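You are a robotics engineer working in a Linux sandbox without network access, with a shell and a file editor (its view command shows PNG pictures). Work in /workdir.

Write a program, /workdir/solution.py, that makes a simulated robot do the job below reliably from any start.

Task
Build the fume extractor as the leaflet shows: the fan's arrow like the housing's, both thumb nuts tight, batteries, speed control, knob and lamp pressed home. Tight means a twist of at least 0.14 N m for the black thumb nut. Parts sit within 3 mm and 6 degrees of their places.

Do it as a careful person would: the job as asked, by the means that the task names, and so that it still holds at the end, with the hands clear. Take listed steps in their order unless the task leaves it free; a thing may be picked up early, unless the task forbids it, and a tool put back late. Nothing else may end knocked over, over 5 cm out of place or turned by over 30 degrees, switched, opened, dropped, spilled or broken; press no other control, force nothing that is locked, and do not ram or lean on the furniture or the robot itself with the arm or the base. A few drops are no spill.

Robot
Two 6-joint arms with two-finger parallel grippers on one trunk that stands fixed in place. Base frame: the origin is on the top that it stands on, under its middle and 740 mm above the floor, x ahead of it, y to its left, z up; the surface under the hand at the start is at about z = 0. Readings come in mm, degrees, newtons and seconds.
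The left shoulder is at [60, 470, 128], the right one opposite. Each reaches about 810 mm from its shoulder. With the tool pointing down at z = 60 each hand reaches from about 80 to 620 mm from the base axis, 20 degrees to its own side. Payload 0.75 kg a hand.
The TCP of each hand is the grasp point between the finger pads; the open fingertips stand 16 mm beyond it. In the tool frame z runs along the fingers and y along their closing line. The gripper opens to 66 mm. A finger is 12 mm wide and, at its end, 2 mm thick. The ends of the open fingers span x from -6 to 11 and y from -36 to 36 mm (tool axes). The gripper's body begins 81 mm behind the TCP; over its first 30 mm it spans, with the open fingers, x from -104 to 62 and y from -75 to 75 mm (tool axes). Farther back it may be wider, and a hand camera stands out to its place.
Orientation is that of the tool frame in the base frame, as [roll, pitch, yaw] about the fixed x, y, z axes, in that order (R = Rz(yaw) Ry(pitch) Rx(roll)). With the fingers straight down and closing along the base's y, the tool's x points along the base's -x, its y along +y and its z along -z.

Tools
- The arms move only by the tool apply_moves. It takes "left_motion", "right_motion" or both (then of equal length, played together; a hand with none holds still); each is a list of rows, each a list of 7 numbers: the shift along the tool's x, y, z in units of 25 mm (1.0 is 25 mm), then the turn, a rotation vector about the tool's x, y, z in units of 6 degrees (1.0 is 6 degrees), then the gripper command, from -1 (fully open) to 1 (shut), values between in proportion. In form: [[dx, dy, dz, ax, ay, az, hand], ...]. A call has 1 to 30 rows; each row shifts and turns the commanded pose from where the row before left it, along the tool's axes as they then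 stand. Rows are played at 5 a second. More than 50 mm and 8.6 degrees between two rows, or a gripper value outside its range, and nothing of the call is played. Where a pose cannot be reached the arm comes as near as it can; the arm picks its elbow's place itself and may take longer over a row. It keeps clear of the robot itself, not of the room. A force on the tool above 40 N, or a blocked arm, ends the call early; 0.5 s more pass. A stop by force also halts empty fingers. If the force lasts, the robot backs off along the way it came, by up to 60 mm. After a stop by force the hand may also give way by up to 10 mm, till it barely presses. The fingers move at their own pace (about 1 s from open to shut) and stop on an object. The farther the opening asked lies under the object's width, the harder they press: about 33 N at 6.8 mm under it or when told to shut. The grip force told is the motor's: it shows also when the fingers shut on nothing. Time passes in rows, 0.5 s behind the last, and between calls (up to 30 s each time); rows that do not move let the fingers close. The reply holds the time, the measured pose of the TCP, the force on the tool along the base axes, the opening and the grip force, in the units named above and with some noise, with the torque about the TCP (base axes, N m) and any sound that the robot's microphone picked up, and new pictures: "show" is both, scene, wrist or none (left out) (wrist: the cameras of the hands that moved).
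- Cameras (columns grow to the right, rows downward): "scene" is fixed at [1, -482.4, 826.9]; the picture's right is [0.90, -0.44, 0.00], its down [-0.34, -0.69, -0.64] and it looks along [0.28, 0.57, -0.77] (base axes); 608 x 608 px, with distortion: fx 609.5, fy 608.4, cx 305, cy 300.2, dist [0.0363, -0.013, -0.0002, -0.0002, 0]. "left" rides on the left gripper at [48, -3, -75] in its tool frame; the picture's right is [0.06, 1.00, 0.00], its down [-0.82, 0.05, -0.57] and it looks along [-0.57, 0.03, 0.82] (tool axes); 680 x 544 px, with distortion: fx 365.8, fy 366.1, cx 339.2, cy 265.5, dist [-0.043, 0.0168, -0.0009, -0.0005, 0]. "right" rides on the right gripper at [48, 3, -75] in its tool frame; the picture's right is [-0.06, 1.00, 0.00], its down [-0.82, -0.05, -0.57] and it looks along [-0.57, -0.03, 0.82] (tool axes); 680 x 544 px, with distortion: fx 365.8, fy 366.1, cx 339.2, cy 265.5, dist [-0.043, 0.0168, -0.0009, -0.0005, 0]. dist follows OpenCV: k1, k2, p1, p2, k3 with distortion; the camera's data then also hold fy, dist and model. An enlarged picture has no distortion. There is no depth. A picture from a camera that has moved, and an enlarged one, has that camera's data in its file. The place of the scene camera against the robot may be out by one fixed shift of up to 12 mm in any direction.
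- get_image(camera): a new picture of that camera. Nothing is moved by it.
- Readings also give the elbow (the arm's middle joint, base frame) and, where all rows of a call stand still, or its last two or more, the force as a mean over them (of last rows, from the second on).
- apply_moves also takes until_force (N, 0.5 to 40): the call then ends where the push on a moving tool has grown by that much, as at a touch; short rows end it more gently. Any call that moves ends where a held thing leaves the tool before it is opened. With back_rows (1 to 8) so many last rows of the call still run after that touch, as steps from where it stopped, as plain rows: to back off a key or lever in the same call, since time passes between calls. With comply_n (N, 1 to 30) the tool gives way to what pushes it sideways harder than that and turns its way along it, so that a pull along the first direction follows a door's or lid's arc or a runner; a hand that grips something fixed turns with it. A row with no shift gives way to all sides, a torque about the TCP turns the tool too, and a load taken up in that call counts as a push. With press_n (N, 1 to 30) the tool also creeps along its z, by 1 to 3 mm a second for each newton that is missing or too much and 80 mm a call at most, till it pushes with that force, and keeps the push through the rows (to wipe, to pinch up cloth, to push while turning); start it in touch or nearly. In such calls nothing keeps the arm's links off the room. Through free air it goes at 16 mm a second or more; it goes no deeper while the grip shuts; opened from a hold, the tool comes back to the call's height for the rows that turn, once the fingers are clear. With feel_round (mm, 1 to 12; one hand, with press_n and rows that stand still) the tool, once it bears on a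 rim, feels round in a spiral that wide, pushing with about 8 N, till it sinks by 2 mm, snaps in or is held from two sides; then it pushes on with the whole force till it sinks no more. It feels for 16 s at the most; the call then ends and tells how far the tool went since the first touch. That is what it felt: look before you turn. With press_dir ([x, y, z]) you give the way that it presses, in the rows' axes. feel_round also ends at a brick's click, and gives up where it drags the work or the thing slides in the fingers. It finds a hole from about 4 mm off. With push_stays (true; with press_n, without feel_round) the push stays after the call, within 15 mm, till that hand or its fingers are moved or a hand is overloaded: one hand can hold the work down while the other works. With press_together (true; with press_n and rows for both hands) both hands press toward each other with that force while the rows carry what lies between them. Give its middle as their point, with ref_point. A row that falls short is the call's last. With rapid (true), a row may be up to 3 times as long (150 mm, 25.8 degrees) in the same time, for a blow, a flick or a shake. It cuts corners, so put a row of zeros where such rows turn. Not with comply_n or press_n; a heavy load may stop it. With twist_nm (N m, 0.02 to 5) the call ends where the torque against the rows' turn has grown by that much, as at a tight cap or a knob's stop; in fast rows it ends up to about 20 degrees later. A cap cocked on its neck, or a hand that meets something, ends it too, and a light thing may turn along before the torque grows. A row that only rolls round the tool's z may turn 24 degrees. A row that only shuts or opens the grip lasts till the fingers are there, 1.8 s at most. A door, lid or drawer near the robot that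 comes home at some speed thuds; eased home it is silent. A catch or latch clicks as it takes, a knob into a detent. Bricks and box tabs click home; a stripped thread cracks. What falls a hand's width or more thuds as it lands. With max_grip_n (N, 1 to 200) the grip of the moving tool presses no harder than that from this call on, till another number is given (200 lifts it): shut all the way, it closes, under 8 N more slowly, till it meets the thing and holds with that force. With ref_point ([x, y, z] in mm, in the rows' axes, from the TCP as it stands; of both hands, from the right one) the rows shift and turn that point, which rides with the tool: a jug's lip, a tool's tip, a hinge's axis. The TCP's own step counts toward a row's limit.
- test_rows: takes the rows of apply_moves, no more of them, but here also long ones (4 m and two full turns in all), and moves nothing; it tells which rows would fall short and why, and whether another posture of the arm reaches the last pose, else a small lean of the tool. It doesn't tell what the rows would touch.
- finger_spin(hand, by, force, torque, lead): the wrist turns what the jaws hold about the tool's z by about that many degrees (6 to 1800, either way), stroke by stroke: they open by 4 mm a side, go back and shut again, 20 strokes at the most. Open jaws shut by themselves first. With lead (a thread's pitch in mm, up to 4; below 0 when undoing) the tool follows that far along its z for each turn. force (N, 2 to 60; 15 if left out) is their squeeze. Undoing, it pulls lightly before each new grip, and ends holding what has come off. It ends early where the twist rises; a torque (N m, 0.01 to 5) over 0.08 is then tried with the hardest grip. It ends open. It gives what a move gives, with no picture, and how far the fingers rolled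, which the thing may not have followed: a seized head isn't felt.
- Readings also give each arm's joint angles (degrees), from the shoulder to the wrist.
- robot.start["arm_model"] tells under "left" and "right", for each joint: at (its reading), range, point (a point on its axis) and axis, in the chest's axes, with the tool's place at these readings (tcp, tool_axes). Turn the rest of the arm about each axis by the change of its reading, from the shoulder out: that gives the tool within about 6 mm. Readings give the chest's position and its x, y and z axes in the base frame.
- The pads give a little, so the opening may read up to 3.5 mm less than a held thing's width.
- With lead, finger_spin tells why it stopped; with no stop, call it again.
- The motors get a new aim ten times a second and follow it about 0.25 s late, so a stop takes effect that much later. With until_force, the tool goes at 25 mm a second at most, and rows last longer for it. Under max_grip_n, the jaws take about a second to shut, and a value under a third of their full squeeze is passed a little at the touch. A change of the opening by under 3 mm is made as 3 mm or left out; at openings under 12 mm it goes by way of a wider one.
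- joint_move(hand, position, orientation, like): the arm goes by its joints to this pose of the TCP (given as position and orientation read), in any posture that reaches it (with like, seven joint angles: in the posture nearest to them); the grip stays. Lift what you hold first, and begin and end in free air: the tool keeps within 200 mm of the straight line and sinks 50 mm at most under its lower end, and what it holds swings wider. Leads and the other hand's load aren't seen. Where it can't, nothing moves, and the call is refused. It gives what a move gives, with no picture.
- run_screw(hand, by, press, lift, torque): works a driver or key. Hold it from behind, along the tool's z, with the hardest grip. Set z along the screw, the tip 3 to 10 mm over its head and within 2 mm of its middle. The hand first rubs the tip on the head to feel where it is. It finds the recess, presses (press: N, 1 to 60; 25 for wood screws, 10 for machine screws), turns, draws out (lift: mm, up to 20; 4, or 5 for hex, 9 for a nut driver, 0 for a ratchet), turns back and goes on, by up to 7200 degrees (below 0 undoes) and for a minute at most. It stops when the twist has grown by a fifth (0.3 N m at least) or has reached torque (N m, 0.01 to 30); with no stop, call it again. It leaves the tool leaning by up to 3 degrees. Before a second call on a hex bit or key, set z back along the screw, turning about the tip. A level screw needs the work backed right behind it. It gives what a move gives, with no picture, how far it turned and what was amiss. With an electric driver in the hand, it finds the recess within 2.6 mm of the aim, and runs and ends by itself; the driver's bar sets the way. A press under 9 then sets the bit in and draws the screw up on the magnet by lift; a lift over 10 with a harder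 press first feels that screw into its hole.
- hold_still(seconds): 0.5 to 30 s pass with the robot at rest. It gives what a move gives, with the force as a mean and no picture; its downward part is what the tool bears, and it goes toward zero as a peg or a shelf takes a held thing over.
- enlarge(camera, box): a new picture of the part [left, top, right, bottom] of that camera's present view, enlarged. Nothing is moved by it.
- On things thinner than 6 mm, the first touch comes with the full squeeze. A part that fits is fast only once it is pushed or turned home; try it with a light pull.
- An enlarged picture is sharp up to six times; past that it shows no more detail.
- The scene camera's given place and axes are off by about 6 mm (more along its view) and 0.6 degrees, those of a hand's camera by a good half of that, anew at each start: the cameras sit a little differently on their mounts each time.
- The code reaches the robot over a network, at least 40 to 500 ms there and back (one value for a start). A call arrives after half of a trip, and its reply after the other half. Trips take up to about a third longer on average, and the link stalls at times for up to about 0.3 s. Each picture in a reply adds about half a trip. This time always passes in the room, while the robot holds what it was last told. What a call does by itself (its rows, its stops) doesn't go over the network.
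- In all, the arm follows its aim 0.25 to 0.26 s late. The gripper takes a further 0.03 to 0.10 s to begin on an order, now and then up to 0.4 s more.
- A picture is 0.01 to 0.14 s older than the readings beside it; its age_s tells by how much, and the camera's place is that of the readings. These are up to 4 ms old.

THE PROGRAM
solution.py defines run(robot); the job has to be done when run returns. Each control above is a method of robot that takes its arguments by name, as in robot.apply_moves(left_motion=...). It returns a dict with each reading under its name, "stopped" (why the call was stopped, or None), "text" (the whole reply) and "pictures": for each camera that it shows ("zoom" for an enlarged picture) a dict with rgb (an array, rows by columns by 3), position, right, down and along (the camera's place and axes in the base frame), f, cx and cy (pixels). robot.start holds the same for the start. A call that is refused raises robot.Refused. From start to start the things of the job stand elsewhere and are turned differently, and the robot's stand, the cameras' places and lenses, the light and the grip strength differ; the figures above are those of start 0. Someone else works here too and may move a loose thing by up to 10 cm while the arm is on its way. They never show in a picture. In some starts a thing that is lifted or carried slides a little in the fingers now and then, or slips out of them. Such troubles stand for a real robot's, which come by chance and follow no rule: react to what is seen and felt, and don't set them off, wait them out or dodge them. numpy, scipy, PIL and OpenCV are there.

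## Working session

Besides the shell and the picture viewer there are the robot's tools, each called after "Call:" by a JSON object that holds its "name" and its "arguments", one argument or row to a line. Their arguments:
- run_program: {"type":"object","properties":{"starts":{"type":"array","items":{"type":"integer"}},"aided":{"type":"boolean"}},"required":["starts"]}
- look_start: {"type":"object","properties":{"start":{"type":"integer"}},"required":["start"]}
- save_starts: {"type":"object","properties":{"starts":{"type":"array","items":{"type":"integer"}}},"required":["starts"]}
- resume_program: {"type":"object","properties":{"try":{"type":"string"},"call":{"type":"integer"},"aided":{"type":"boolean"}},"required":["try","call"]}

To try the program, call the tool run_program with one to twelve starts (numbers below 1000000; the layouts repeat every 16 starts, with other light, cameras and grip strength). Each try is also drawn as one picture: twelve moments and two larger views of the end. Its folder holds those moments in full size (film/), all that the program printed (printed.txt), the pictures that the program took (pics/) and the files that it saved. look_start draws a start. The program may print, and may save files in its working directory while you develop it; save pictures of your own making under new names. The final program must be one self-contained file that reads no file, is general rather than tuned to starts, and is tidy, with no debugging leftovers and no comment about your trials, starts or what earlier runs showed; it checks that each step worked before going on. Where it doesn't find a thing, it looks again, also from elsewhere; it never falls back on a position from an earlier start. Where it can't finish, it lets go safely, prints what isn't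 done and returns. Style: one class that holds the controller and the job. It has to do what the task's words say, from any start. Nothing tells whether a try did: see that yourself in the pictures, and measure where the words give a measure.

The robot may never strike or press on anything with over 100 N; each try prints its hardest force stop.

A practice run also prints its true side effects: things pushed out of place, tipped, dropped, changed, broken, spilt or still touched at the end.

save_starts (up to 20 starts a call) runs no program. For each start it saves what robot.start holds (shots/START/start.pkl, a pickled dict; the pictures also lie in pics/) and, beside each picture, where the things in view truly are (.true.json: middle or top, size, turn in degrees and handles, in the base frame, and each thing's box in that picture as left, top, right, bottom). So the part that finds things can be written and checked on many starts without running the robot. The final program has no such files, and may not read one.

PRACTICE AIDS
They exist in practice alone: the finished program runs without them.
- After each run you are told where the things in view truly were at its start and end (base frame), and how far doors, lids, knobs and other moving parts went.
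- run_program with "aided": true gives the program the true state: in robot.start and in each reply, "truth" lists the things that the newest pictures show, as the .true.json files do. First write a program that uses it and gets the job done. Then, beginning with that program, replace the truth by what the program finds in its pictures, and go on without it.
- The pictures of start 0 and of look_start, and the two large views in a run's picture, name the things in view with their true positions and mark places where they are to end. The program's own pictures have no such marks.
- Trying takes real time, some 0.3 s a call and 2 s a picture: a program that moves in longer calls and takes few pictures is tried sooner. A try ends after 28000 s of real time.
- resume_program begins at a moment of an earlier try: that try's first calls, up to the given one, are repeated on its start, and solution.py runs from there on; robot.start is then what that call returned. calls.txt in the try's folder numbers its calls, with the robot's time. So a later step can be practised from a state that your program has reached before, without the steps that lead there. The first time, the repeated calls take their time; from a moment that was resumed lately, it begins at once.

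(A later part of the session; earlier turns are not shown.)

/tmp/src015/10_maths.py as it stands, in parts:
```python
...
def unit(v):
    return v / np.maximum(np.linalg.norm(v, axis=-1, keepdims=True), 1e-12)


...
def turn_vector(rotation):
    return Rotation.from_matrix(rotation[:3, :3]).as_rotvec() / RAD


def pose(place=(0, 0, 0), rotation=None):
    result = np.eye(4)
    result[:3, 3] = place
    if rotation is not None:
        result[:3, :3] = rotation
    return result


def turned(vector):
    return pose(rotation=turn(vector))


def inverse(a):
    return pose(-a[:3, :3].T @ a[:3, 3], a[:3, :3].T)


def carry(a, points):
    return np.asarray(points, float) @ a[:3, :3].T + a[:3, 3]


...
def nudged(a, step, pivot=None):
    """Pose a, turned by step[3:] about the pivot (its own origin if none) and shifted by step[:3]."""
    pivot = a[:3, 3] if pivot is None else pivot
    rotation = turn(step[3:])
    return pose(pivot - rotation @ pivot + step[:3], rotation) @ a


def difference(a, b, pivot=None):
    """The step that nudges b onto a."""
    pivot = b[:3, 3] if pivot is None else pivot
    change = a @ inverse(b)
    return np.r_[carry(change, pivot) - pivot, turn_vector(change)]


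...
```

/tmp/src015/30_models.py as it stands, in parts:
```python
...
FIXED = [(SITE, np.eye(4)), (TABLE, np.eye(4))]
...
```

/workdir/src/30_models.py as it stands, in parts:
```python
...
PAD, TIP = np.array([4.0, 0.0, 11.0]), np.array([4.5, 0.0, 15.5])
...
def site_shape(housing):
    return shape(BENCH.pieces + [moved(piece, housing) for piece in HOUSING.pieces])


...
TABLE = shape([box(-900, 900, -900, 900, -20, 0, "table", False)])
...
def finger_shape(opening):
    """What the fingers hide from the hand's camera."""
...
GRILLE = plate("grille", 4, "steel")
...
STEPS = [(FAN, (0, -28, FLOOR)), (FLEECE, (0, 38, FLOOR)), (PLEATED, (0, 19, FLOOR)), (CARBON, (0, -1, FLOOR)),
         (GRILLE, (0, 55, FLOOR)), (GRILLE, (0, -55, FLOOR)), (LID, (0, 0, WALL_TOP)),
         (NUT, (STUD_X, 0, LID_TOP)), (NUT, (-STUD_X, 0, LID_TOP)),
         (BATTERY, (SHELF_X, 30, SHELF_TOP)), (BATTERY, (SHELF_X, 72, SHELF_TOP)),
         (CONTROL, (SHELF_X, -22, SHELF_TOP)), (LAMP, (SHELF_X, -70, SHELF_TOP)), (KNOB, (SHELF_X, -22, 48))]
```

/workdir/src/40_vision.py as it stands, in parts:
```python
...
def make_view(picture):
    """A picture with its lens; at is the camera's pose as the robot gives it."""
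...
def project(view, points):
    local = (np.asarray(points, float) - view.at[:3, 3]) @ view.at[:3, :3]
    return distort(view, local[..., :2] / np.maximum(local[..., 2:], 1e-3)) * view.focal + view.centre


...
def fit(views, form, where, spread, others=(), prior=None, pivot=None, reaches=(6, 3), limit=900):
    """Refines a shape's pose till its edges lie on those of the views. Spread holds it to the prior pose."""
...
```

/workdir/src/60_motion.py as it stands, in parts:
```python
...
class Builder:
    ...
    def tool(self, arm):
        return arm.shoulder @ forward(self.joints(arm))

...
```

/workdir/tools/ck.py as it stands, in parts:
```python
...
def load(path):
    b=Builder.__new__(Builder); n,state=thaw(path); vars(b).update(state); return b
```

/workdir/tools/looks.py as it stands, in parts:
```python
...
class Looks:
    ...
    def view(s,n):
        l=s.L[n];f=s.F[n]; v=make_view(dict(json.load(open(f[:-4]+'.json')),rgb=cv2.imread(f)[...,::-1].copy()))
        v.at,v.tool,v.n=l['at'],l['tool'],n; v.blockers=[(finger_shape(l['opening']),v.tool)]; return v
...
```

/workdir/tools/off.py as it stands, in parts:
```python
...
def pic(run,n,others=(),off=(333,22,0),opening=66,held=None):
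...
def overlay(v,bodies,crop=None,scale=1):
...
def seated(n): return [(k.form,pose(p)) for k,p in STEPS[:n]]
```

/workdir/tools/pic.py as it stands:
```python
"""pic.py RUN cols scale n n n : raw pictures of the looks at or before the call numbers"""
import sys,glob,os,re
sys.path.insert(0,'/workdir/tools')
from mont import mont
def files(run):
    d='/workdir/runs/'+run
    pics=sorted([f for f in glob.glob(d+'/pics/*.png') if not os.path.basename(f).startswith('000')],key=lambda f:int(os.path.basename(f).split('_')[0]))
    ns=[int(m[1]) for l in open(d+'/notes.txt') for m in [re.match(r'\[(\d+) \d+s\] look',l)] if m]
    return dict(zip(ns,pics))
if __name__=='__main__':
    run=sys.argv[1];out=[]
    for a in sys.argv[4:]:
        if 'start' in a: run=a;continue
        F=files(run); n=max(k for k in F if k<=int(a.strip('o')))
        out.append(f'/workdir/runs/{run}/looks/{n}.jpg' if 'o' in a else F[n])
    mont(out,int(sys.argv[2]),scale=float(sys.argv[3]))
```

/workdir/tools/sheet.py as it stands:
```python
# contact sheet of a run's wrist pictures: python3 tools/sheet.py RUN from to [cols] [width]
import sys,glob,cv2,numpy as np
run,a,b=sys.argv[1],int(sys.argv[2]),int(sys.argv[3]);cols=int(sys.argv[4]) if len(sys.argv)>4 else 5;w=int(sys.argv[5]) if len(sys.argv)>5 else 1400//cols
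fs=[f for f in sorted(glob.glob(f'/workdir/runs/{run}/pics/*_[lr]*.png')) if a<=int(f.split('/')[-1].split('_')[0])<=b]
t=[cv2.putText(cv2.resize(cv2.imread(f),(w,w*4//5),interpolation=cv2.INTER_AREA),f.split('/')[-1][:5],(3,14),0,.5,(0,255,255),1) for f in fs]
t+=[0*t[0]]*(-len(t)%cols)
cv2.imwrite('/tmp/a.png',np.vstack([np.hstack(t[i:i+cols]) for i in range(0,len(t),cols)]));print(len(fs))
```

View /tmp/b.png

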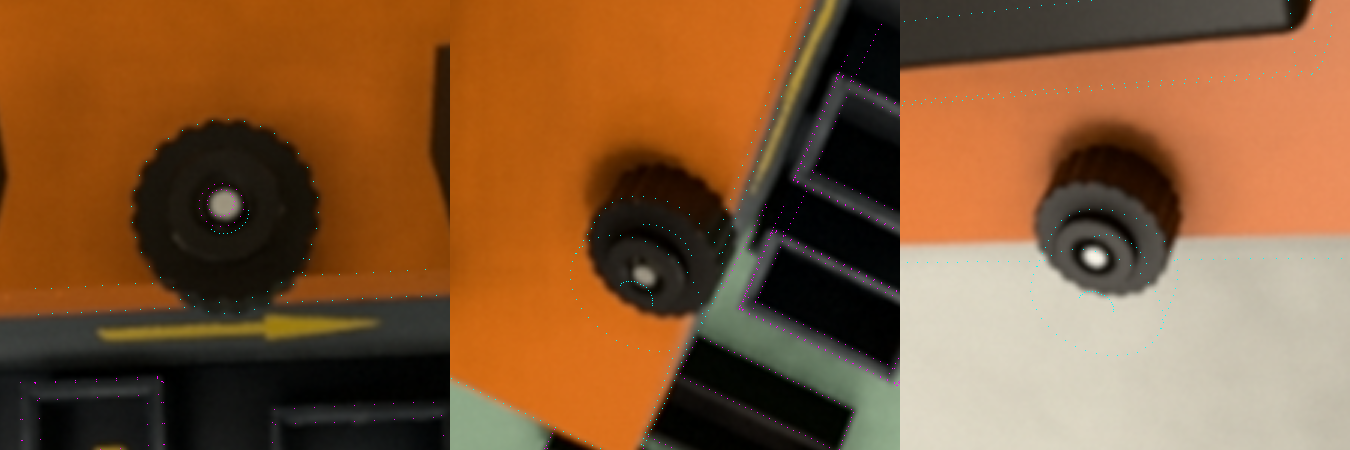

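```bash
cd /workdir && cat > /tmp/t.py <<'EOF'
import cv2,numpy as np
ims=[]
for n,c in ((603,(338,208)),(605,(330,205)),(614,(335,200)),(621,(305,60)),(625,(320,60)),(627,(335,110)),(636,(335,185)),(647,(335,185))):
    im=cv2.imread(f'/workdir/runs/023_start66/pics/{n}_right.png');im=np.pad(im,((80,80),(80,80),(0,0)))[c[1]:c[1]+160,c[0]:c[0]+160]
    im=(255*(im/255.)**.55).astype(np.uint8)
    ims.append(cv2.putText(cv2.resize(im,(350,350),interpolation=cv2.INTER_CUBIC),str(n),(3,14),0,.5,(0,255,255),1))
cv2.imwrite('/tmp/b.png',np.vstack([np.hstack(ims[:4]),np.hstack(ims[4:])]))
EOF
python3 /tmp/t.py; python3 - <<'EOF'
import json,glob
for s in range(16):
    seen={}
    for f in glob.glob(f'/workdir/shots/{s}/**/*.true.json',recursive=True):
        d=json.load(open(f))
        for t in (d if isinstance(d,list) else d.get('things',d)):
            if 'nut' in str(t.get('name','')): seen[t['name']+str(t.get('middle'))]=t
    print(s,[{k:v for k,v in t.items() if k not in('box',)} for t in seen.values()])
EOF
```

```text
0 [{'name': 'black thumb nut', 'centre': [190.0, -22.0, 8.0], 'size': [22.0, 21.0, 12.0], 'yaw': 100.0, 'tilt': 22, 'foot_top_z': [-2.0, 18.0]}]
1 [{'name': 'black thumb nut', 'centre': [270.0, -142.0, 14.0], 'size': [22.0, 21.0, 12.0], 'yaw': -26.0, 'tilt': 0, 'foot_top_z': [8.0, 20.0]}]
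2 [{'name': 'black thumb nut', 'centre': [269.0, -186.0, 14.0], 'size': [22.0, 21.0, 12.0], 'yaw': -105.0, 'tilt': 0, 'foot_top_z': [8.0, 20.0]}]
3 [{'name': 'black thumb nut', 'centre': [379.0, -238.0, 14.0], 'size': [22.0, 21.0, 12.0], 'yaw': 142.0, 'tilt': 0, 'foot_top_z': [8.0, 20.0]}]
4 [{'name': 'black thumb nut', 'centre': [378.0, -305.0, 14.0], 'size': [22.0, 21.0, 12.0], 'yaw': 83.0, 'tilt': 0, 'foot_top_z': [8.0, 20.0]}]
5 [{'name': 'black thumb nut', 'centre': [280.0, -112.0, 14.0], 'size': [22.0, 21.0, 12.0], 'yaw': 32.0, 'tilt': 0, 'foot_top_z': [8.0, 20.0]}]
6 [{'name': 'black thumb nut', 'centre': [362.0, -282.0, 14.0], 'size': [22.0, 21.0, 12.0], 'yaw': 46.0, 'tilt': 0, 'foot_top_z': [8.0, 20.0]}]
7 [{'name': 'black thumb nut', 'centre': [126.0, -161.0, 6.0], 'size': [22.0, 21.0, 12.0], 'yaw': 33.0, 'tilt': 0, 'foot_top_z': [0.0, 12.0]}]
8 [{'name': 'black thumb nut', 'centre': [425.0, -237.0, 14.0], 'size': [22.0, 21.0, 12.0], 'yaw': 20.0, 'tilt': 0, 'foot_top_z': [8.0, 20.0]}]
9 [{'name': 'black thumb nut', 'centre': [275.0, -299.0, 14.0], 'size': [22.0, 21.0, 12.0], 'yaw': -61.0, 'tilt': 0, 'foot_top_z': [8.0, 20.0]}]
10 [{'name': 'black thumb nut', 'centre': [323.0, -350.0, 14.0], 'size': [22.0, 21.0, 12.0], 'yaw': 6.0, 'tilt': 0, 'foot_top_z': [8.0, 20.0]}]
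11 [{'name': 'black thumb nut', 'centre': [191.0, -186.0, 10.0], 'size': [22.0, 21.0, 12.0], 'yaw': -125.0, 'tilt': 47, 'foot_top_z': [-5.0, 25.0]}]
12 [{'name': 'black thumb nut', 'centre': [253.0, -251.0, 14.0], 'size': [22.0, 21.0, 12.0], 'yaw': -132.0, 'tilt': 0, 'foot_top_z': [8.0, 20.0]}]
13 [{'name': 'black thumb nut', 'centre': [233.0, -241.0, 14.0], 'size': [22.0, 21.0, 12.0], 'yaw': -69.0, 'tilt': 0, 'foot_top_z': [8.0, 20.0]}]
14 [{'name': 'black thumb nut', 'centre': [372.0, -268.0, 14.0], 'size': [22.0, 21.0, 12.0], 'yaw': 111.0, 'tilt': 0, 'foot_top_z': [8.0, 20.0]}]
15 [{'name': 'black thumb nut', 'centre': [374.0, -348.0, 14.0], 'size': [22.0, 21.0, 12.0], 'yaw': -114.0, 'tilt': 0, 'foot_top_z': [8.0, 20.0]}]
```

View /tmp/b.png

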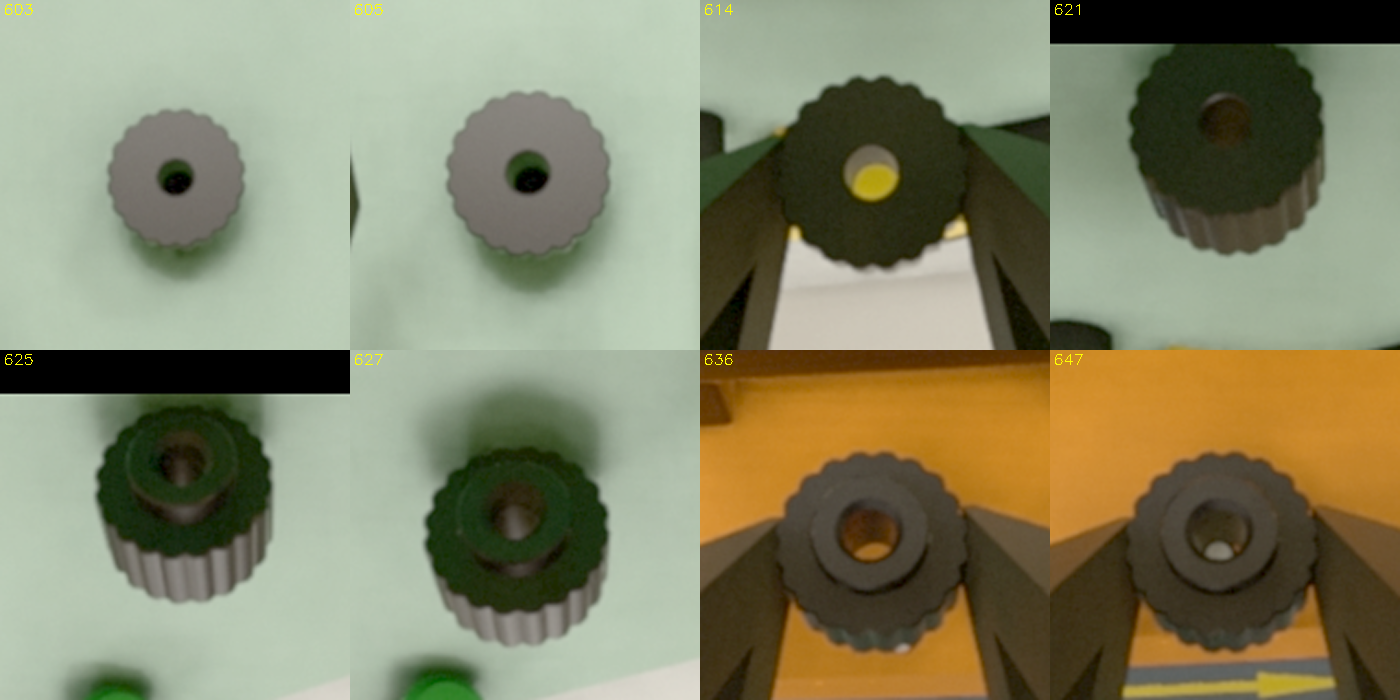

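```bash
cd /workdir; cat runs/023_start76/printed.txt; python3 tools/sheet.py 023_start76 255 335 5
```

```text
grille: the grille jams on the way into its seat
grille: the grille has shifted
grille: the grille lies where it can't be grasped
grille: the grille lies where it can't be grasped
grille: the grille lies where it can't be grasped
grille: the grille is not where it was
grille: the grille lies where it can't be grasped
grille: the grille lies where it can't be grasped
Stopped: the grille could not be fitted. Not done: grille, lid, thumb nut, thumb nut, battery, battery, speed control, lamp, knob
13
```

View /tmp/a.png

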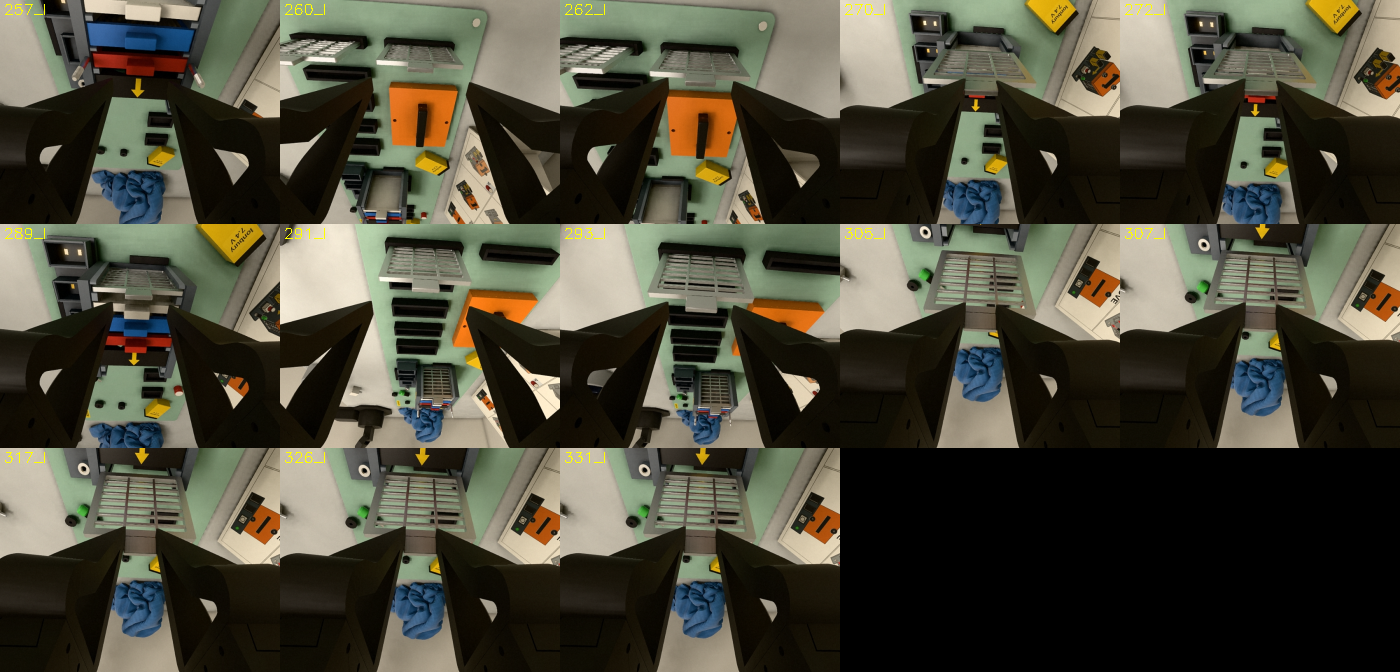

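```bash
cd /workdir && cat > /tmp/t.py <<'EOF'
exec(open('/workdir/tools/off.py').read())
o=seated(5);seat=pose(STEPS[5][1]);ims=[]
for n in (305,307,317,331):
    v=pic('023_start76',n,o,opening=22);print(n,v.score,v.count,'tool',v.tool[:3,3],v.tool[:3,2],'raw-fit',difference(v.at,v.raw))
    pad=carry(v.tool,PAD);res=[]
    for tw in (-20,-10,0,10,20):
      for sl in (-3,0,3):
        st=pose(pad+Z*sl)@turned(X*tw)@pose((0,0,-87))
        r=fit([v],GRILLE.form,st,[3,3,3,6,2,2],FIXED+o,pivot=pad,reaches=(10,5,3));res.append(r)
    res.sort(key=lambda r:-r.score)
    for r in res[:4]: print('   %.2f %.0f'%(r.score,r.count),r.pose[:3,3],turn_vector(r.pose),carry(inverse(v.tool)@r.pose,(0,0,87)))
    ims.append(overlay(v,FIXED+o+[(GRILLE.form,res[0].pose)],None,2)[0:560,300:1000])
cv2.imwrite('/tmp/b.png',np.vstack([np.hstack(ims[:2]),np.hstack(ims[2:])]))
EOF
python3 /tmp/t.py
```

```text
305 0.7215525087004475 242.649722430668 tool [  2.27 -55.06 218.38] [ 0.01 -0.29 -0.96] raw-fit [-3.26  2.3   2.32  0.57 -1.2   0.71]
   0.59 170 [  2.7  -58.23 116.97] [-0.67 -2.87  1.22] [ 2.05 -4.04 14.51]
   0.56 143 [  3.3  -84.46 119.8 ] [-18.59  -0.58   0.34] [ 3.   -0.03 15.93]
   0.54 179 [  2.18 -58.99 115.24] [-2.64 -1.18  0.52] [ 4.7  -1.99 15.54]
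   0.51 161 [  1.62 -71.2  118.07] [-11.12   0.02  -0.08] [ 4.88 -0.69 14.13]
307 0.5257610873626143 259.3908856420105 tool [  1.23 -54.03 196.03] [ 0.   -0.24 -0.97] raw-fit [-3.28  2.38  2.33  0.55 -1.35  0.59]
   0.60 174 [  2.92 -55.21  87.8 ] [ 1.27 -2.93  1.58] [ 2.13 -2.77 21.49]
   0.59 163 [  2.06 -53.75  91.66] [ 2.74 -2.23  1.27] [ 0.48 -2.56 17.95]
   0.58 134 [  1.27 -85.33 100.19] [-20.39   0.25   0.32] [ 2.51  0.3  14.11]
   0.58 135 [  1.07 -84.72 101.21] [-20.51   0.66   0.15] [ 3.03  0.76 13.  ]
317 0.585483397027496 224.66785417059546 tool [  1.2  -51.22 195.8 ] [ 0.   -0.26 -0.97] raw-fit [-2.93  2.41  2.28  0.57 -1.27  0.56]
   0.60 177 [  2.85 -52.01  86.91] [ 1.95 -2.7   1.59] [ 2.07 -2.51 22.25]
   0.58 135 [  0.92 -82.68 100.83] [-20.81   0.91  -0.02] [ 3.02  1.02 13.34]
   0.57 168 [  3.46 -53.56  91.38] [ 0.84 -3.42  1.65] [ 1.02 -2.99 17.92]
   0.55 136 [  1.33 -81.63 102.53] [-20.94   0.64   0.09] [ 3.79  1.   11.43]
331 0.567573344300628 230.963013503691 tool [ -0.13 -50.97 197.07] [ 0.01 -0.25 -0.97] raw-fit [-3.    2.53  2.22  0.53 -1.24  0.61]
   0.58 178 [  2.83 -52.33  91.72] [-0.21 -4.67  1.8 ] [ 3.6  -4.29 18.29]
   0.56 166 [  1.68 -50.52  96.27] [ 2.6  -3.21  1.34] [ 0.11 -3.15 14.44]
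   0.56 169 [  2.48 -51.68  93.33] [ 1.41 -3.85  1.52] [ 1.46 -3.36 17.12]
   0.56 137 [ -0.59 -81.11 102.29] [-20.26   0.86  -0.28] [ 3.31  0.77 12.76]
```

View /tmp/b.png

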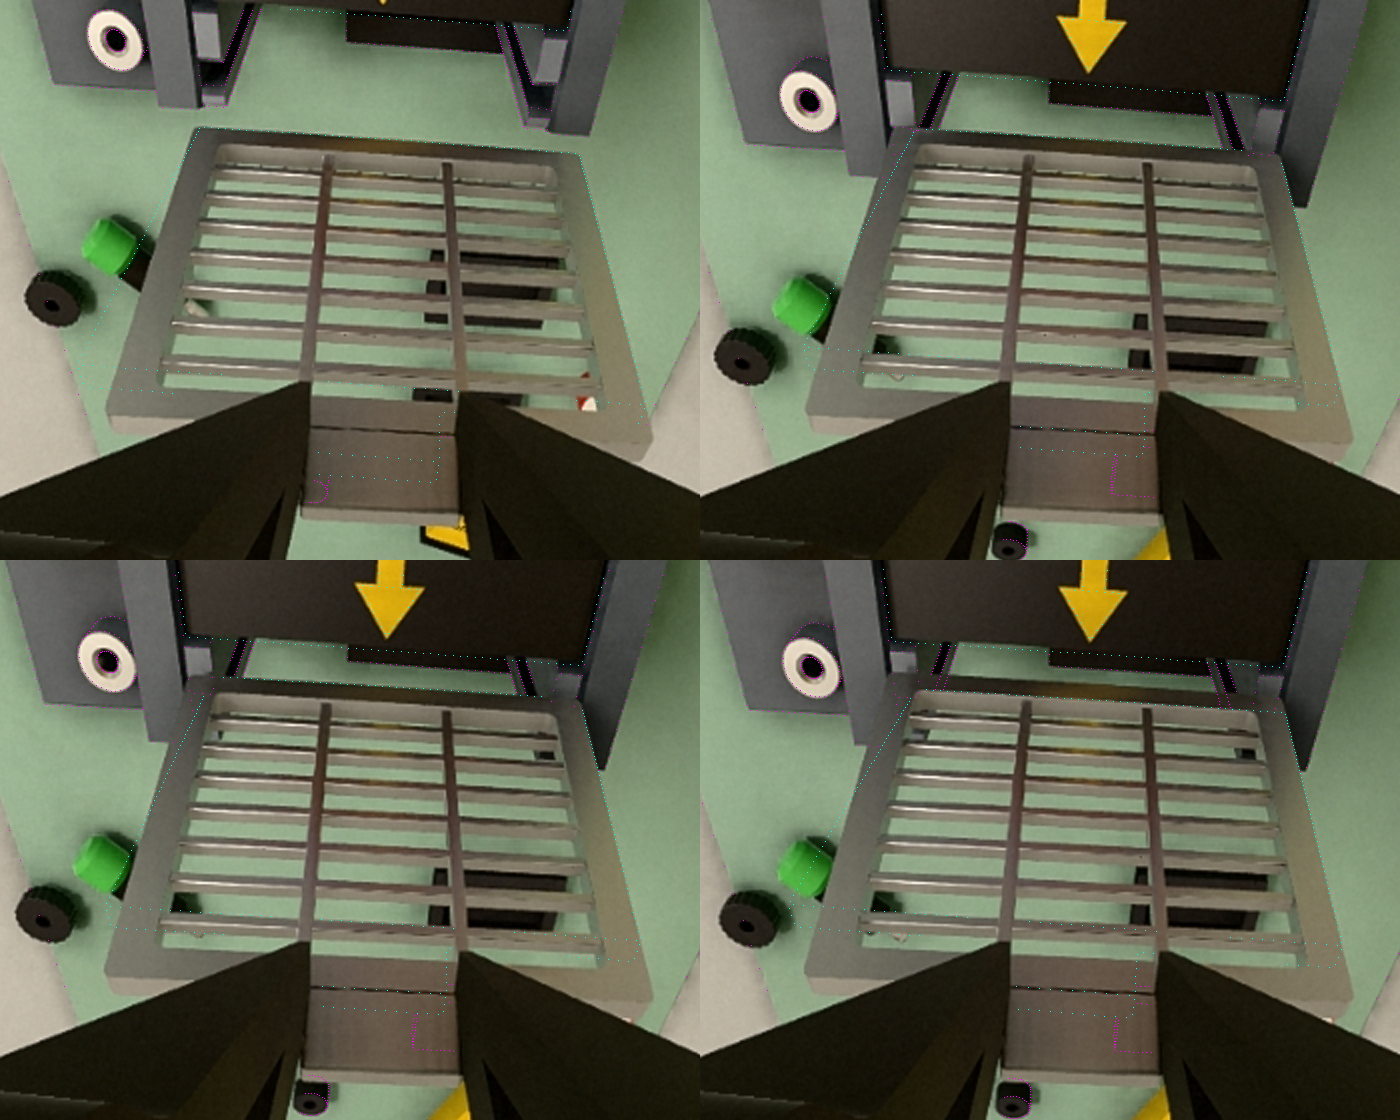

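```bash
cd /workdir && cat > /tmp/t.py <<'EOF'
exec(open('/workdir/tools/off.py').read())
o=seated(5)
v=pic('023_start76',305,o,opening=22)
px=(np.array([(195,128),(580,155),(107,402),(653,440),(108,421),(645,460),(300,508),(462,515)],float)+[300,0]+.5)/2-.5
P=np.array([(-40,2,0),(40,2,0),(-40,2,80),(40,2,80),(-40,-2,80),(40,-2,80),(-11,2,94),(11,2,94)],float)
st=pose((2,-55,120))
for sg in (1,-1):
    r=optimize.least_squares(lambda s:(project(v,carry(nudged(st,s),P*[sg,1,1]))-px).ravel(),np.zeros(6))
    print(sg,r.x,r.fun.round(1))
    if abs(r.fun).max()<6: W=nudged(st,r.x)
print(carry(inverse(v.tool)@W,(0,0,87)))
# rectify the front face
xs=np.arange(-45,45,.1);zs=np.arange(98,-4,-.1)
g=np.stack([*np.meshgrid(xs,zs)],-1);pts=np.stack([g[...,0],2+0*g[...,0],g[...,1]],-1)
m=project(v,carry(W,pts)).astype(np.float32)
im=cv2.remap(v.rgb,m,None,cv2.INTER_CUBIC)[...,::-1].copy()
for x in range(-40,41,10): cv2.putText(im,str(x),((x+45)*10,12),0,.4,(0,0,255));cv2.line(im,((x+45)*10,0),((x+45)*10,20),(0,0,255))
for z in range(0,95,10): cv2.putText(im,str(z),(0,(98-z)*10),0,.4,(0,0,255));cv2.line(im,(0,(98-z)*10),(40,(98-z)*10),(0,0,255))
cv2.imwrite('/tmp/b.png',im)
EOF
python3 /tmp/t.py
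```

```text
1 [ 0.91 -2.34 -0.99  4.15 -0.44 -0.61] [ 0.9 -2.1 -0.1  0.6 -1.8  3.   0.5  2.2  0.9  3.  -0.5  0.8 -0.5 -4.4  0.8 -2.9]
-1 [   0.95    0.99   -1.81    0.61   10.04 -180.33] [  1.5  -1.6  -1.    0.8   2.5   9.2  -4.8   7.4  -1.3  -9.4   4.2 -10.9   0.6   1.7  -1.6   2.8]
[-4.61 -0.18 14.51]
```

View /tmp/b.png

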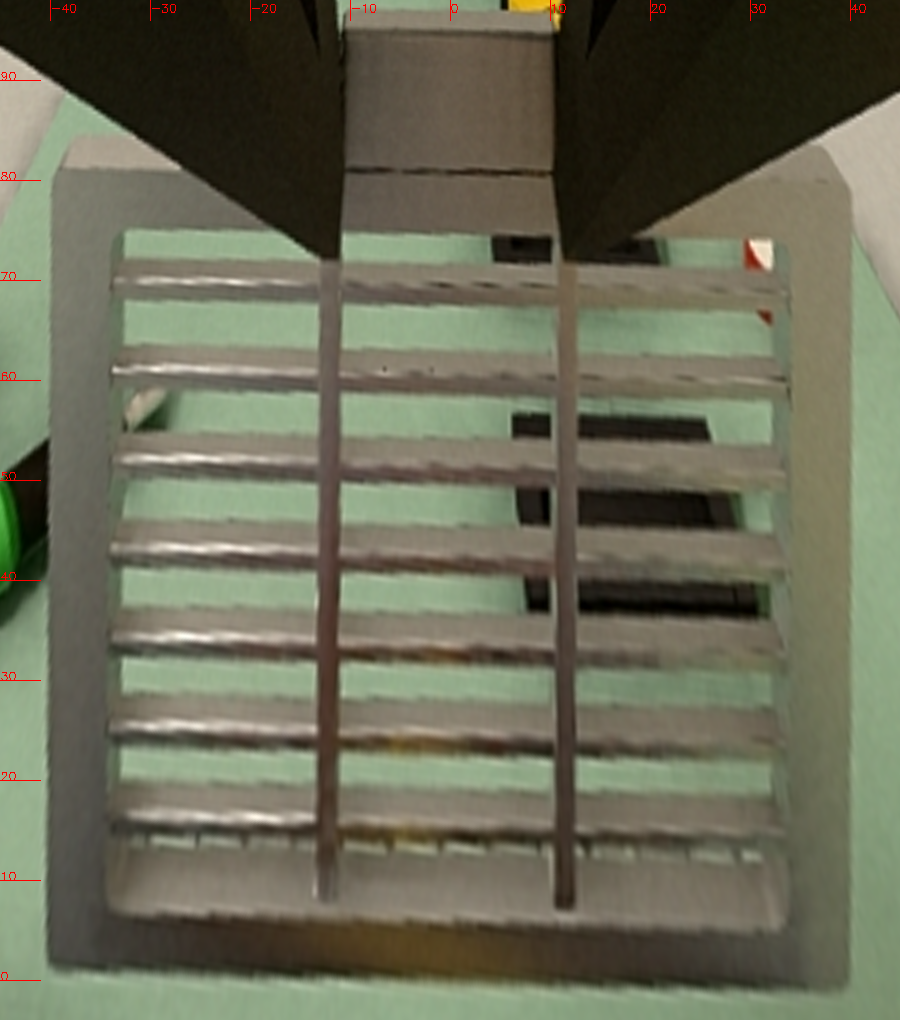

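```bash
cd /workdir && ls tools; cat > tools/lk.py <<'EOF'
# exec: views of dev runs from looks.pkl. looks(run) -> list of dicts; view_of(run, L) -> view, bodies
exec(open('/workdir/tools/off.py').read())
def looks(run): return pickle.load(open(f'/workdir/runs/{run}/looks.pkl','rb'))
def files(run): return sorted(glob.glob(f'/workdir/runs/{run}/pics/*_[lr]*.png'),key=lambda f:int(f.split('/')[-1].split('_')[0]))
def view_of(run,Ls,i):
    fs=[f for f in files(run) if not f.split('/')[-1].startswith('000')];L=Ls[i]
    assert len(fs)>=len(Ls),(len(fs),len(Ls))
    f=fs[i];d=json.load(open(f[:-3]+'json'));d['rgb']=np.array(Image.open(f).convert('RGB'))
    v=make_view(d);v.at,v.tool,v.file=L['at'],L['tool'],f;v.blockers=[(finger_shape(L['opening']),v.tool)]
    return v
def bodies_of(L,without=None):
    return [(site_shape(L['housing']),np.eye(4)),(TABLE,np.eye(4))]+[(STEPS[j][0].form,p) for j,p in enumerate(L['poses']) if p is not None and j!=without]
EOF
cat > /tmp/t.py <<'EOF'
exec(open('/workdir/tools/lk.py').read())
for run in sorted(os.listdir('/workdir/runs')):
    if os.path.exists(f'/workdir/runs/{run}/looks.pkl'):
        Ls=looks(run);print(run,len(Ls),len(files(run)),sum(1 for L in Ls if L['held'] and L['held'][0] in(4,5)),[L['stack'] for L in Ls if L['held'] and L['held'][0] in(4,5)][:1])
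EOF
python3 /tmp/t.py; nproc; free -g
```

```text
aims.py
ba.py
ba0.py
ba2.py
base.py
build.py
ck.py
dry.py
duct.py
ed.py
expl.py
findtest.py
ins.py
kcal.py
kin.py
lib.py
loadtest.py
looks.py
meas.py
mont.py
off.py
pic.py
plantest.py
pm.py
replay.py
rnd.py
rsum.sh
seg.sh
sheet.py
stiff.py
sumry.py
truth.py
015_start1 68 378 4 [['sight_load', 'bring', 'insert', 'carry_out', 'advance']]
015_start10 32 34 0 []
015_start14 208 210 4 [['sight_load', 'bring', 'insert', 'carry_out', 'advance']]
015_start3 202 204 4 [['sight_load', 'bring', 'insert', 'carry_out', 'advance']]
015_start4 181 183 2 [['sight_load', 'bring', 'insert', 'carry_out', 'advance']]
016_start0 83 85 0 []
016_start11 49 51 0 []
016_start14 0 2 0 []
016_start3 104 106 0 []
016_start4 56 58 0 []
017_start1 146 148 4 [['sight_load', 'bring', 'insert', 'carry_out', 'advance', '_run_code', '_run_module_as_main']]
017_start10 163 165 4 [['sight_load', 'bring', 'insert', 'carry_out', 'advance', '_run_code', '_run_module_as_main']]
017_start2 149 151 4 [['sight_load', 'bring', 'insert', 'carry_out', 'advance', '_run_code', '_run_module_as_main']]
017_start4 177 179 4 [['sight_load', 'bring', 'insert', 'carry_out', 'advance', '_run_code', '_run_module_as_main']]
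017_start6 140 142 4 [['sight_load', 'bring', 'insert', 'carry_out', 'advance', '_run_code', '_run_module_as_main']]
017_start9 143 145 4 [['sight_load', 'bring', 'insert', 'carry_out', 'advance', '_run_code', '_run_module_as_main']]
018_start16 217 219 5 [['sight_load', 'bring', 'insert', 'carry_out', 'advance', '_run_code', '_run_module_as_main']]
018_start19 132 134 4 [['sight_load', 'bring', 'insert', 'carry_out', 'advance', '_run_code', '_run_module_as_main']]
018_start21 195 197 4 [['sight_load', 'bring', 'insert', 'carry_out', 'advance', '_run_code', '_run_module_as_main']]
018_start23 125 127 4 [['sight_load', 'bring', 'insert', 'carry_out', 'advance', '_run_code', '_run_module_as_main']]
018_start24 70 72 4 [['sight_load', 'bring', 'insert', 'carry_out', 'advance', '_run_code', '_run_module_as_main']]
018_start27 130 132 4 [['sight_load', 'bring', 'insert', 'carry_out', 'advance', '_run_code', '_run_module_as_main']]
020_start28 176 178 4 [['sight_load', 'bring', 'insert', 'carry_out', 'advance', '_run_code', '_run_module_as_main']]
020_start29 127 129 4 [['sight_load', 'bring', 'insert', 'carry_out', 'advance', '_run_code', '_run_module_as_main']]
020_start30 139 141 4 [['sight_load', 'bring', 'insert', 'carry_out', 'advance', '_run_code', '_run_module_as_main']]
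020_start31 150 152 4 [['sight_load', 'bring', 'insert', 'carry_out', 'advance', '_run_code', '_run_module_as_main']]
020_start39 158 160 4 [['sight_load', 'bring', 'insert', 'carry_out', 'advance', '_run_code', '_run_module_as_main']]
020_start40 134 136 4 [['sight_load', 'bring', 'insert', 'carry_out', 'advance', '_run_code', '_run_module_as_main']]
021_start17 87 89 0 []
021_start18 158 160 4 [['sight_load', 'bring', 'insert', 'carry_out', 'advance', '_run_code', '_run_module_as_main']]
021_start22 193 195 0 []
021_start23 188 190 4 [['sight_load', 'bring', 'insert', 'carry_out', 'advance', '_run_code', '_run_module_as_main']]
021_start35 164 166 4 [['sight_load', 'bring', 'insert', 'carry_out', 'advance', '_run_code', '_run_module_as_main']]
021_start37 181 183 4 [['sight_load', 'bring', 'insert', 'carry_out', 'advance', '_run_code', '_run_module_as_main']]
2
               total        used        free      shared  buff/cache   available
Mem:               3           0           3           0           0           3
Swap:              0           0           0
```

```bash
cd /workdir && cat tools/looks.py tools/loadtest.py; cat > /tmp/t.py <<'EOF'
exec(open('/workdir/tools/lk.py').read())
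# rectified frontal views of grilles standing in holders / seats
c=[]
for run in sorted(os.listdir('/workdir/runs')):
    if run[:3] in('020','018','021') and os.path.exists(f'/workdir/runs/{run}/looks.pkl'):
        Ls=looks(run)
        for i,L in enumerate(Ls):
            for j in (4,5):
                p=L['poses'][j]
                if p is None or not L['score'] or (L['held'] and L['held'][0]==j): continue
                ray=L['at'][:3,3]-carry(p,(0,0,40));d=np.linalg.norm(ray);fr=abs(unit(ray)@p[:3,1])
                loc=carry(inverse(L['at']),carry(p,(0,0,40)));u=loc[:2]/loc[2]
                if loc[2]>0 and abs(u[0])<.7 and -.6<u[1]<.0: c.append((fr/d,run,i,j,d,fr))
c.sort(reverse=True)
ims=[]
for _,run,i,j,d,fr in c[:8]:
    Ls=looks(run);v=view_of(run,Ls,i);W=Ls[i]['poses'][j];print(run,i,j,d,fr,v.file)
    sg=np.sign((v.at[:3,3]-W[:3,3])@W[:3,1])
    xs=np.arange(-43,43,.25);zs=np.arange(98,-4,-.25)
    g=np.stack([*np.meshgrid(xs,zs)],-1);pts=np.stack([g[...,0],sg*1+0*g[...,0],g[...,1]],-1)
    im=cv2.remap(v.rgb,project(v,carry(W,pts)).astype(np.float32),None,cv2.INTER_CUBIC)[...,::-1].copy()
    for z in 6+8.5*np.arange(9): cv2.line(im,(0,int((98-z)*4)),(40,int((98-z)*4)),(0,0,255))
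    for x in (-34,-11.33,11.33,34): cv2.line(im,(int((x+43)*4),380),(int((x+43)*4),407),(0,0,255))
    ims.append(im)
cv2.imwrite('/tmp/b.png',np.vstack([np.hstack(ims[:4]),np.hstack(ims[4:])]))
EOF
python3 /tmp/t.py
```

```text
exec(open('/workdir/tools/lib.py').read())
from pic import files
class Looks:
    def __init__(s,run): s.run=run; s.L={l['n']:l for l in pickle.load(open(f'/workdir/runs/{run}/looks.pkl','rb'))}; s.F=files(run)
    def view(s,n):
        l=s.L[n];f=s.F[n]; v=make_view(dict(json.load(open(f[:-4]+'.json')),rgb=cv2.imread(f)[...,::-1].copy()))
        v.at,v.tool,v.n=l['at'],l['tool'],n; v.blockers=[(finger_shape(l['opening']),v.tool)]; return v
    def bodies(s,n,without=None): return [(site_shape(s.L[n].get('housing',np.eye(4))),np.eye(4)),FIXED[1]]+[(k.form,p) for i,((k,_),p) in enumerate(zip(STEPS,s.L[n]['poses'])) if p is not None and i!=without]
def overlay(v,bodies,box=None,scale=1):
    im=cv2.resize(v.rgb,None,fx=scale,fy=scale,interpolation=cv2.INTER_CUBIC)
    for form,where,c in bodies:
        for u,w in ((trace(v,form,where,[(f,w) for f,w,_ in bodies if f is not form],2500).pixels+.5)*scale-.5).round().astype(int): im[w,u]=c
    return im
def crop(v,form,where,size=240,pad=1.5,others=()):
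    px=project(v,carry(where,form.corners)); c=(px.min(0)+px.max(0))/2; h=np.ptp(px,axis=0).max()/2*pad; k=size/2/h
    M=np.array([[k,0,size/2-k*c[0]],[0,k,size/2-k*c[1]]]); im=cv2.warpAffine(v.rgb,M,(size,size),flags=cv2.INTER_CUBIC)
    for u,w in (trace(v,form,where,others,2500).pixels@M[:,:2].T+M[:,2]).round().astype(int).clip(0,size-1): im[w,u]=(255,0,255)
    return im
exec(open('/workdir/tools/looks.py').read())
def held_fit(view, form, expected, others):
    axes = np.kron(np.eye(2), view.tool[:3, :3])
    hold = axes @ np.diag(np.array([3, 0.7, 3, 1, 4, 1.5]) ** -2) @ axes.T + np.diag([1.0, 1, 0, 0, 0, 0])
    pivot = carry(view.tool, PAD)
    def worth(result):
        slid = difference(result.pose, expected, pivot)
        return np.sqrt(result.count) * (result.score - 0.3) * np.exp(-np.linalg.norm(slid / [30, 30, 30, 14, 14, 14]))
    best = fit([view], form, expected, hold, others, pivot=pivot, reaches=(8, 4, 3), limit=400)
    if best.score < 0.72:
        starts = [nudged(expected, np.r_[-slide * Z, twist * view.tool[:3, 1]], pivot) for slide, twist in itertools.product((-3, 0, 3, 6, 9), (0, -10, 10))]
        starts += sweep(view, form, expected, others, 30, (-3, 0, 3), (0.94, 1, 1.06), 4)
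        for start in starts:
            other = fit([view], form, start, hold, others, expected, pivot, (10, 5, 3), 400)
            best = max(best, other, key=worth)
    return best
if __name__=='__main__':
  for run in sys.argv[1:]:
    L=Looks(run); N=sorted(L.L); S=[]; t0=time.time()
    old={int(l.split()[0][1:]):l for l in open(f'/workdir/runs/{run}/notes.txt') if ' load ' in l}
    for n in N:
        l=L.L[n]
        if n not in old: continue
        i,h=l['held']; v=L.view(n); kind=STEPS[i][0]
        r=held_fit(v,kind.form,v.tool@h,L.bodies(n,i)); new=difference(inverse(v.tool)@r.pose,h,PAD)
        o=np.array(old[n].split('change')[1].split('total')[0].strip(' []').split(),float); S.append(r.score)
        if np.abs(new-o).max()>1.5 or np.abs(new).max()>3 or r.score<.6: print(run[4:],n,kind.name[:6],'old',old[n].split()[3],o.round(1),'new',round(r.score,2),round(r.count),new.round(1))
    print(run,np.mean(S).round(3),round(time.time()-t0),'s')Traceback (most recent call last):
  File "/tmp/t.py", line 9, in <module>
    p=L['poses'][j]
      ~~~~~~~~~~^^^
IndexError: list index out of range
```

View /tmp/b.png

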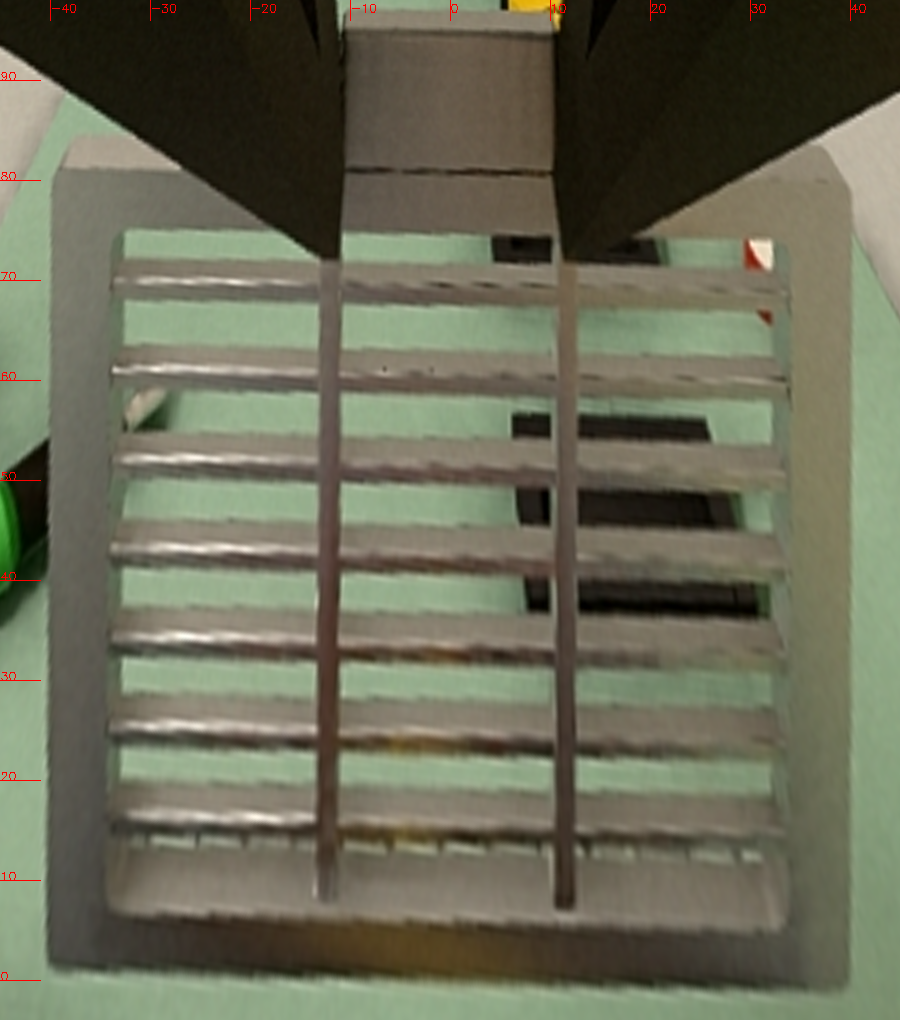

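```bash
cd /workdir && rm tools/lk.py; cat > /tmp/t.py <<'EOF'
exec(open('/workdir/tools/looks.py').read())
c=[]
for run in sorted(os.listdir('/workdir/runs')):
    if run[:3] in('020','018','021') and os.path.exists(f'/workdir/runs/{run}/looks.pkl'):
        K=Looks(run)
        for n,L in K.L.items():
            for j in (4,5):
                p=L['poses'][j] if L['poses'] else None
                if p is None or not L['score'] or (L['held'] and L['held'][0]==j): continue
                ray=L['at'][:3,3]-carry(p,(0,0,40));d=np.linalg.norm(ray);fr=abs(unit(ray)@p[:3,1])
                loc=carry(inverse(L['at']),carry(p,(0,0,40)));u=loc[:2]/loc[2]
                if loc[2]>0 and abs(u[0])<.7 and -.6<u[1]<.0 and (not L['fitted'][j] or np.sign(ray[1])==np.sign(p[1,3])): c.append((fr/d,run,n,j,d,fr))
c.sort(reverse=True)
ims=[]
for _,run,n,j,d,fr in c[:8]:
    K=Looks(run);v=K.view(n);W=K.L[n]['poses'][j];print(run,n,j,d,fr)
    sg=np.sign((v.at[:3,3]-W[:3,3])@W[:3,1])
    xs=np.arange(-43,43,.25);zs=np.arange(98,-4,-.25)
    g=np.stack([*np.meshgrid(xs,zs)],-1);pts=np.stack([g[...,0],sg*1+0*g[...,0],g[...,1]],-1)
    im=cv2.remap(v.rgb,project(v,carry(W,pts)).astype(np.float32),None,cv2.INTER_CUBIC)[...,::-1].copy()
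    for z in 6+8.5*np.arange(9): cv2.line(im,(0,int((98-z)*4)),(40,int((98-z)*4)),(0,0,255))
    for x in (-34,-11.33,11.33,34): cv2.line(im,(int((x+43)*4),380),(int((x+43)*4),407),(0,0,255))
    ims.append(im)
cv2.imwrite('/tmp/b.png',np.vstack([np.hstack(ims[:4]),np.hstack(ims[4:])]))
EOF
python3 /tmp/t.py
```

```text
021_start23 762 5 135.95959011108158 0.8577223525953208
020_start39 641 5 148.42342120544143 0.774046872722006
018_start27 496 5 153.13233300271642 0.7824651196530824
020_start28 791 5 149.93714250256724 0.7660193582177915
021_start23 791 5 147.51623964825285 0.7521686488670469
021_start35 723 4 148.9428751568324 0.7582330700510087
018_start19 648 5 150.88981874041818 0.7542741320709493
020_start39 639 5 153.11880795597625 0.7444177697378124
```

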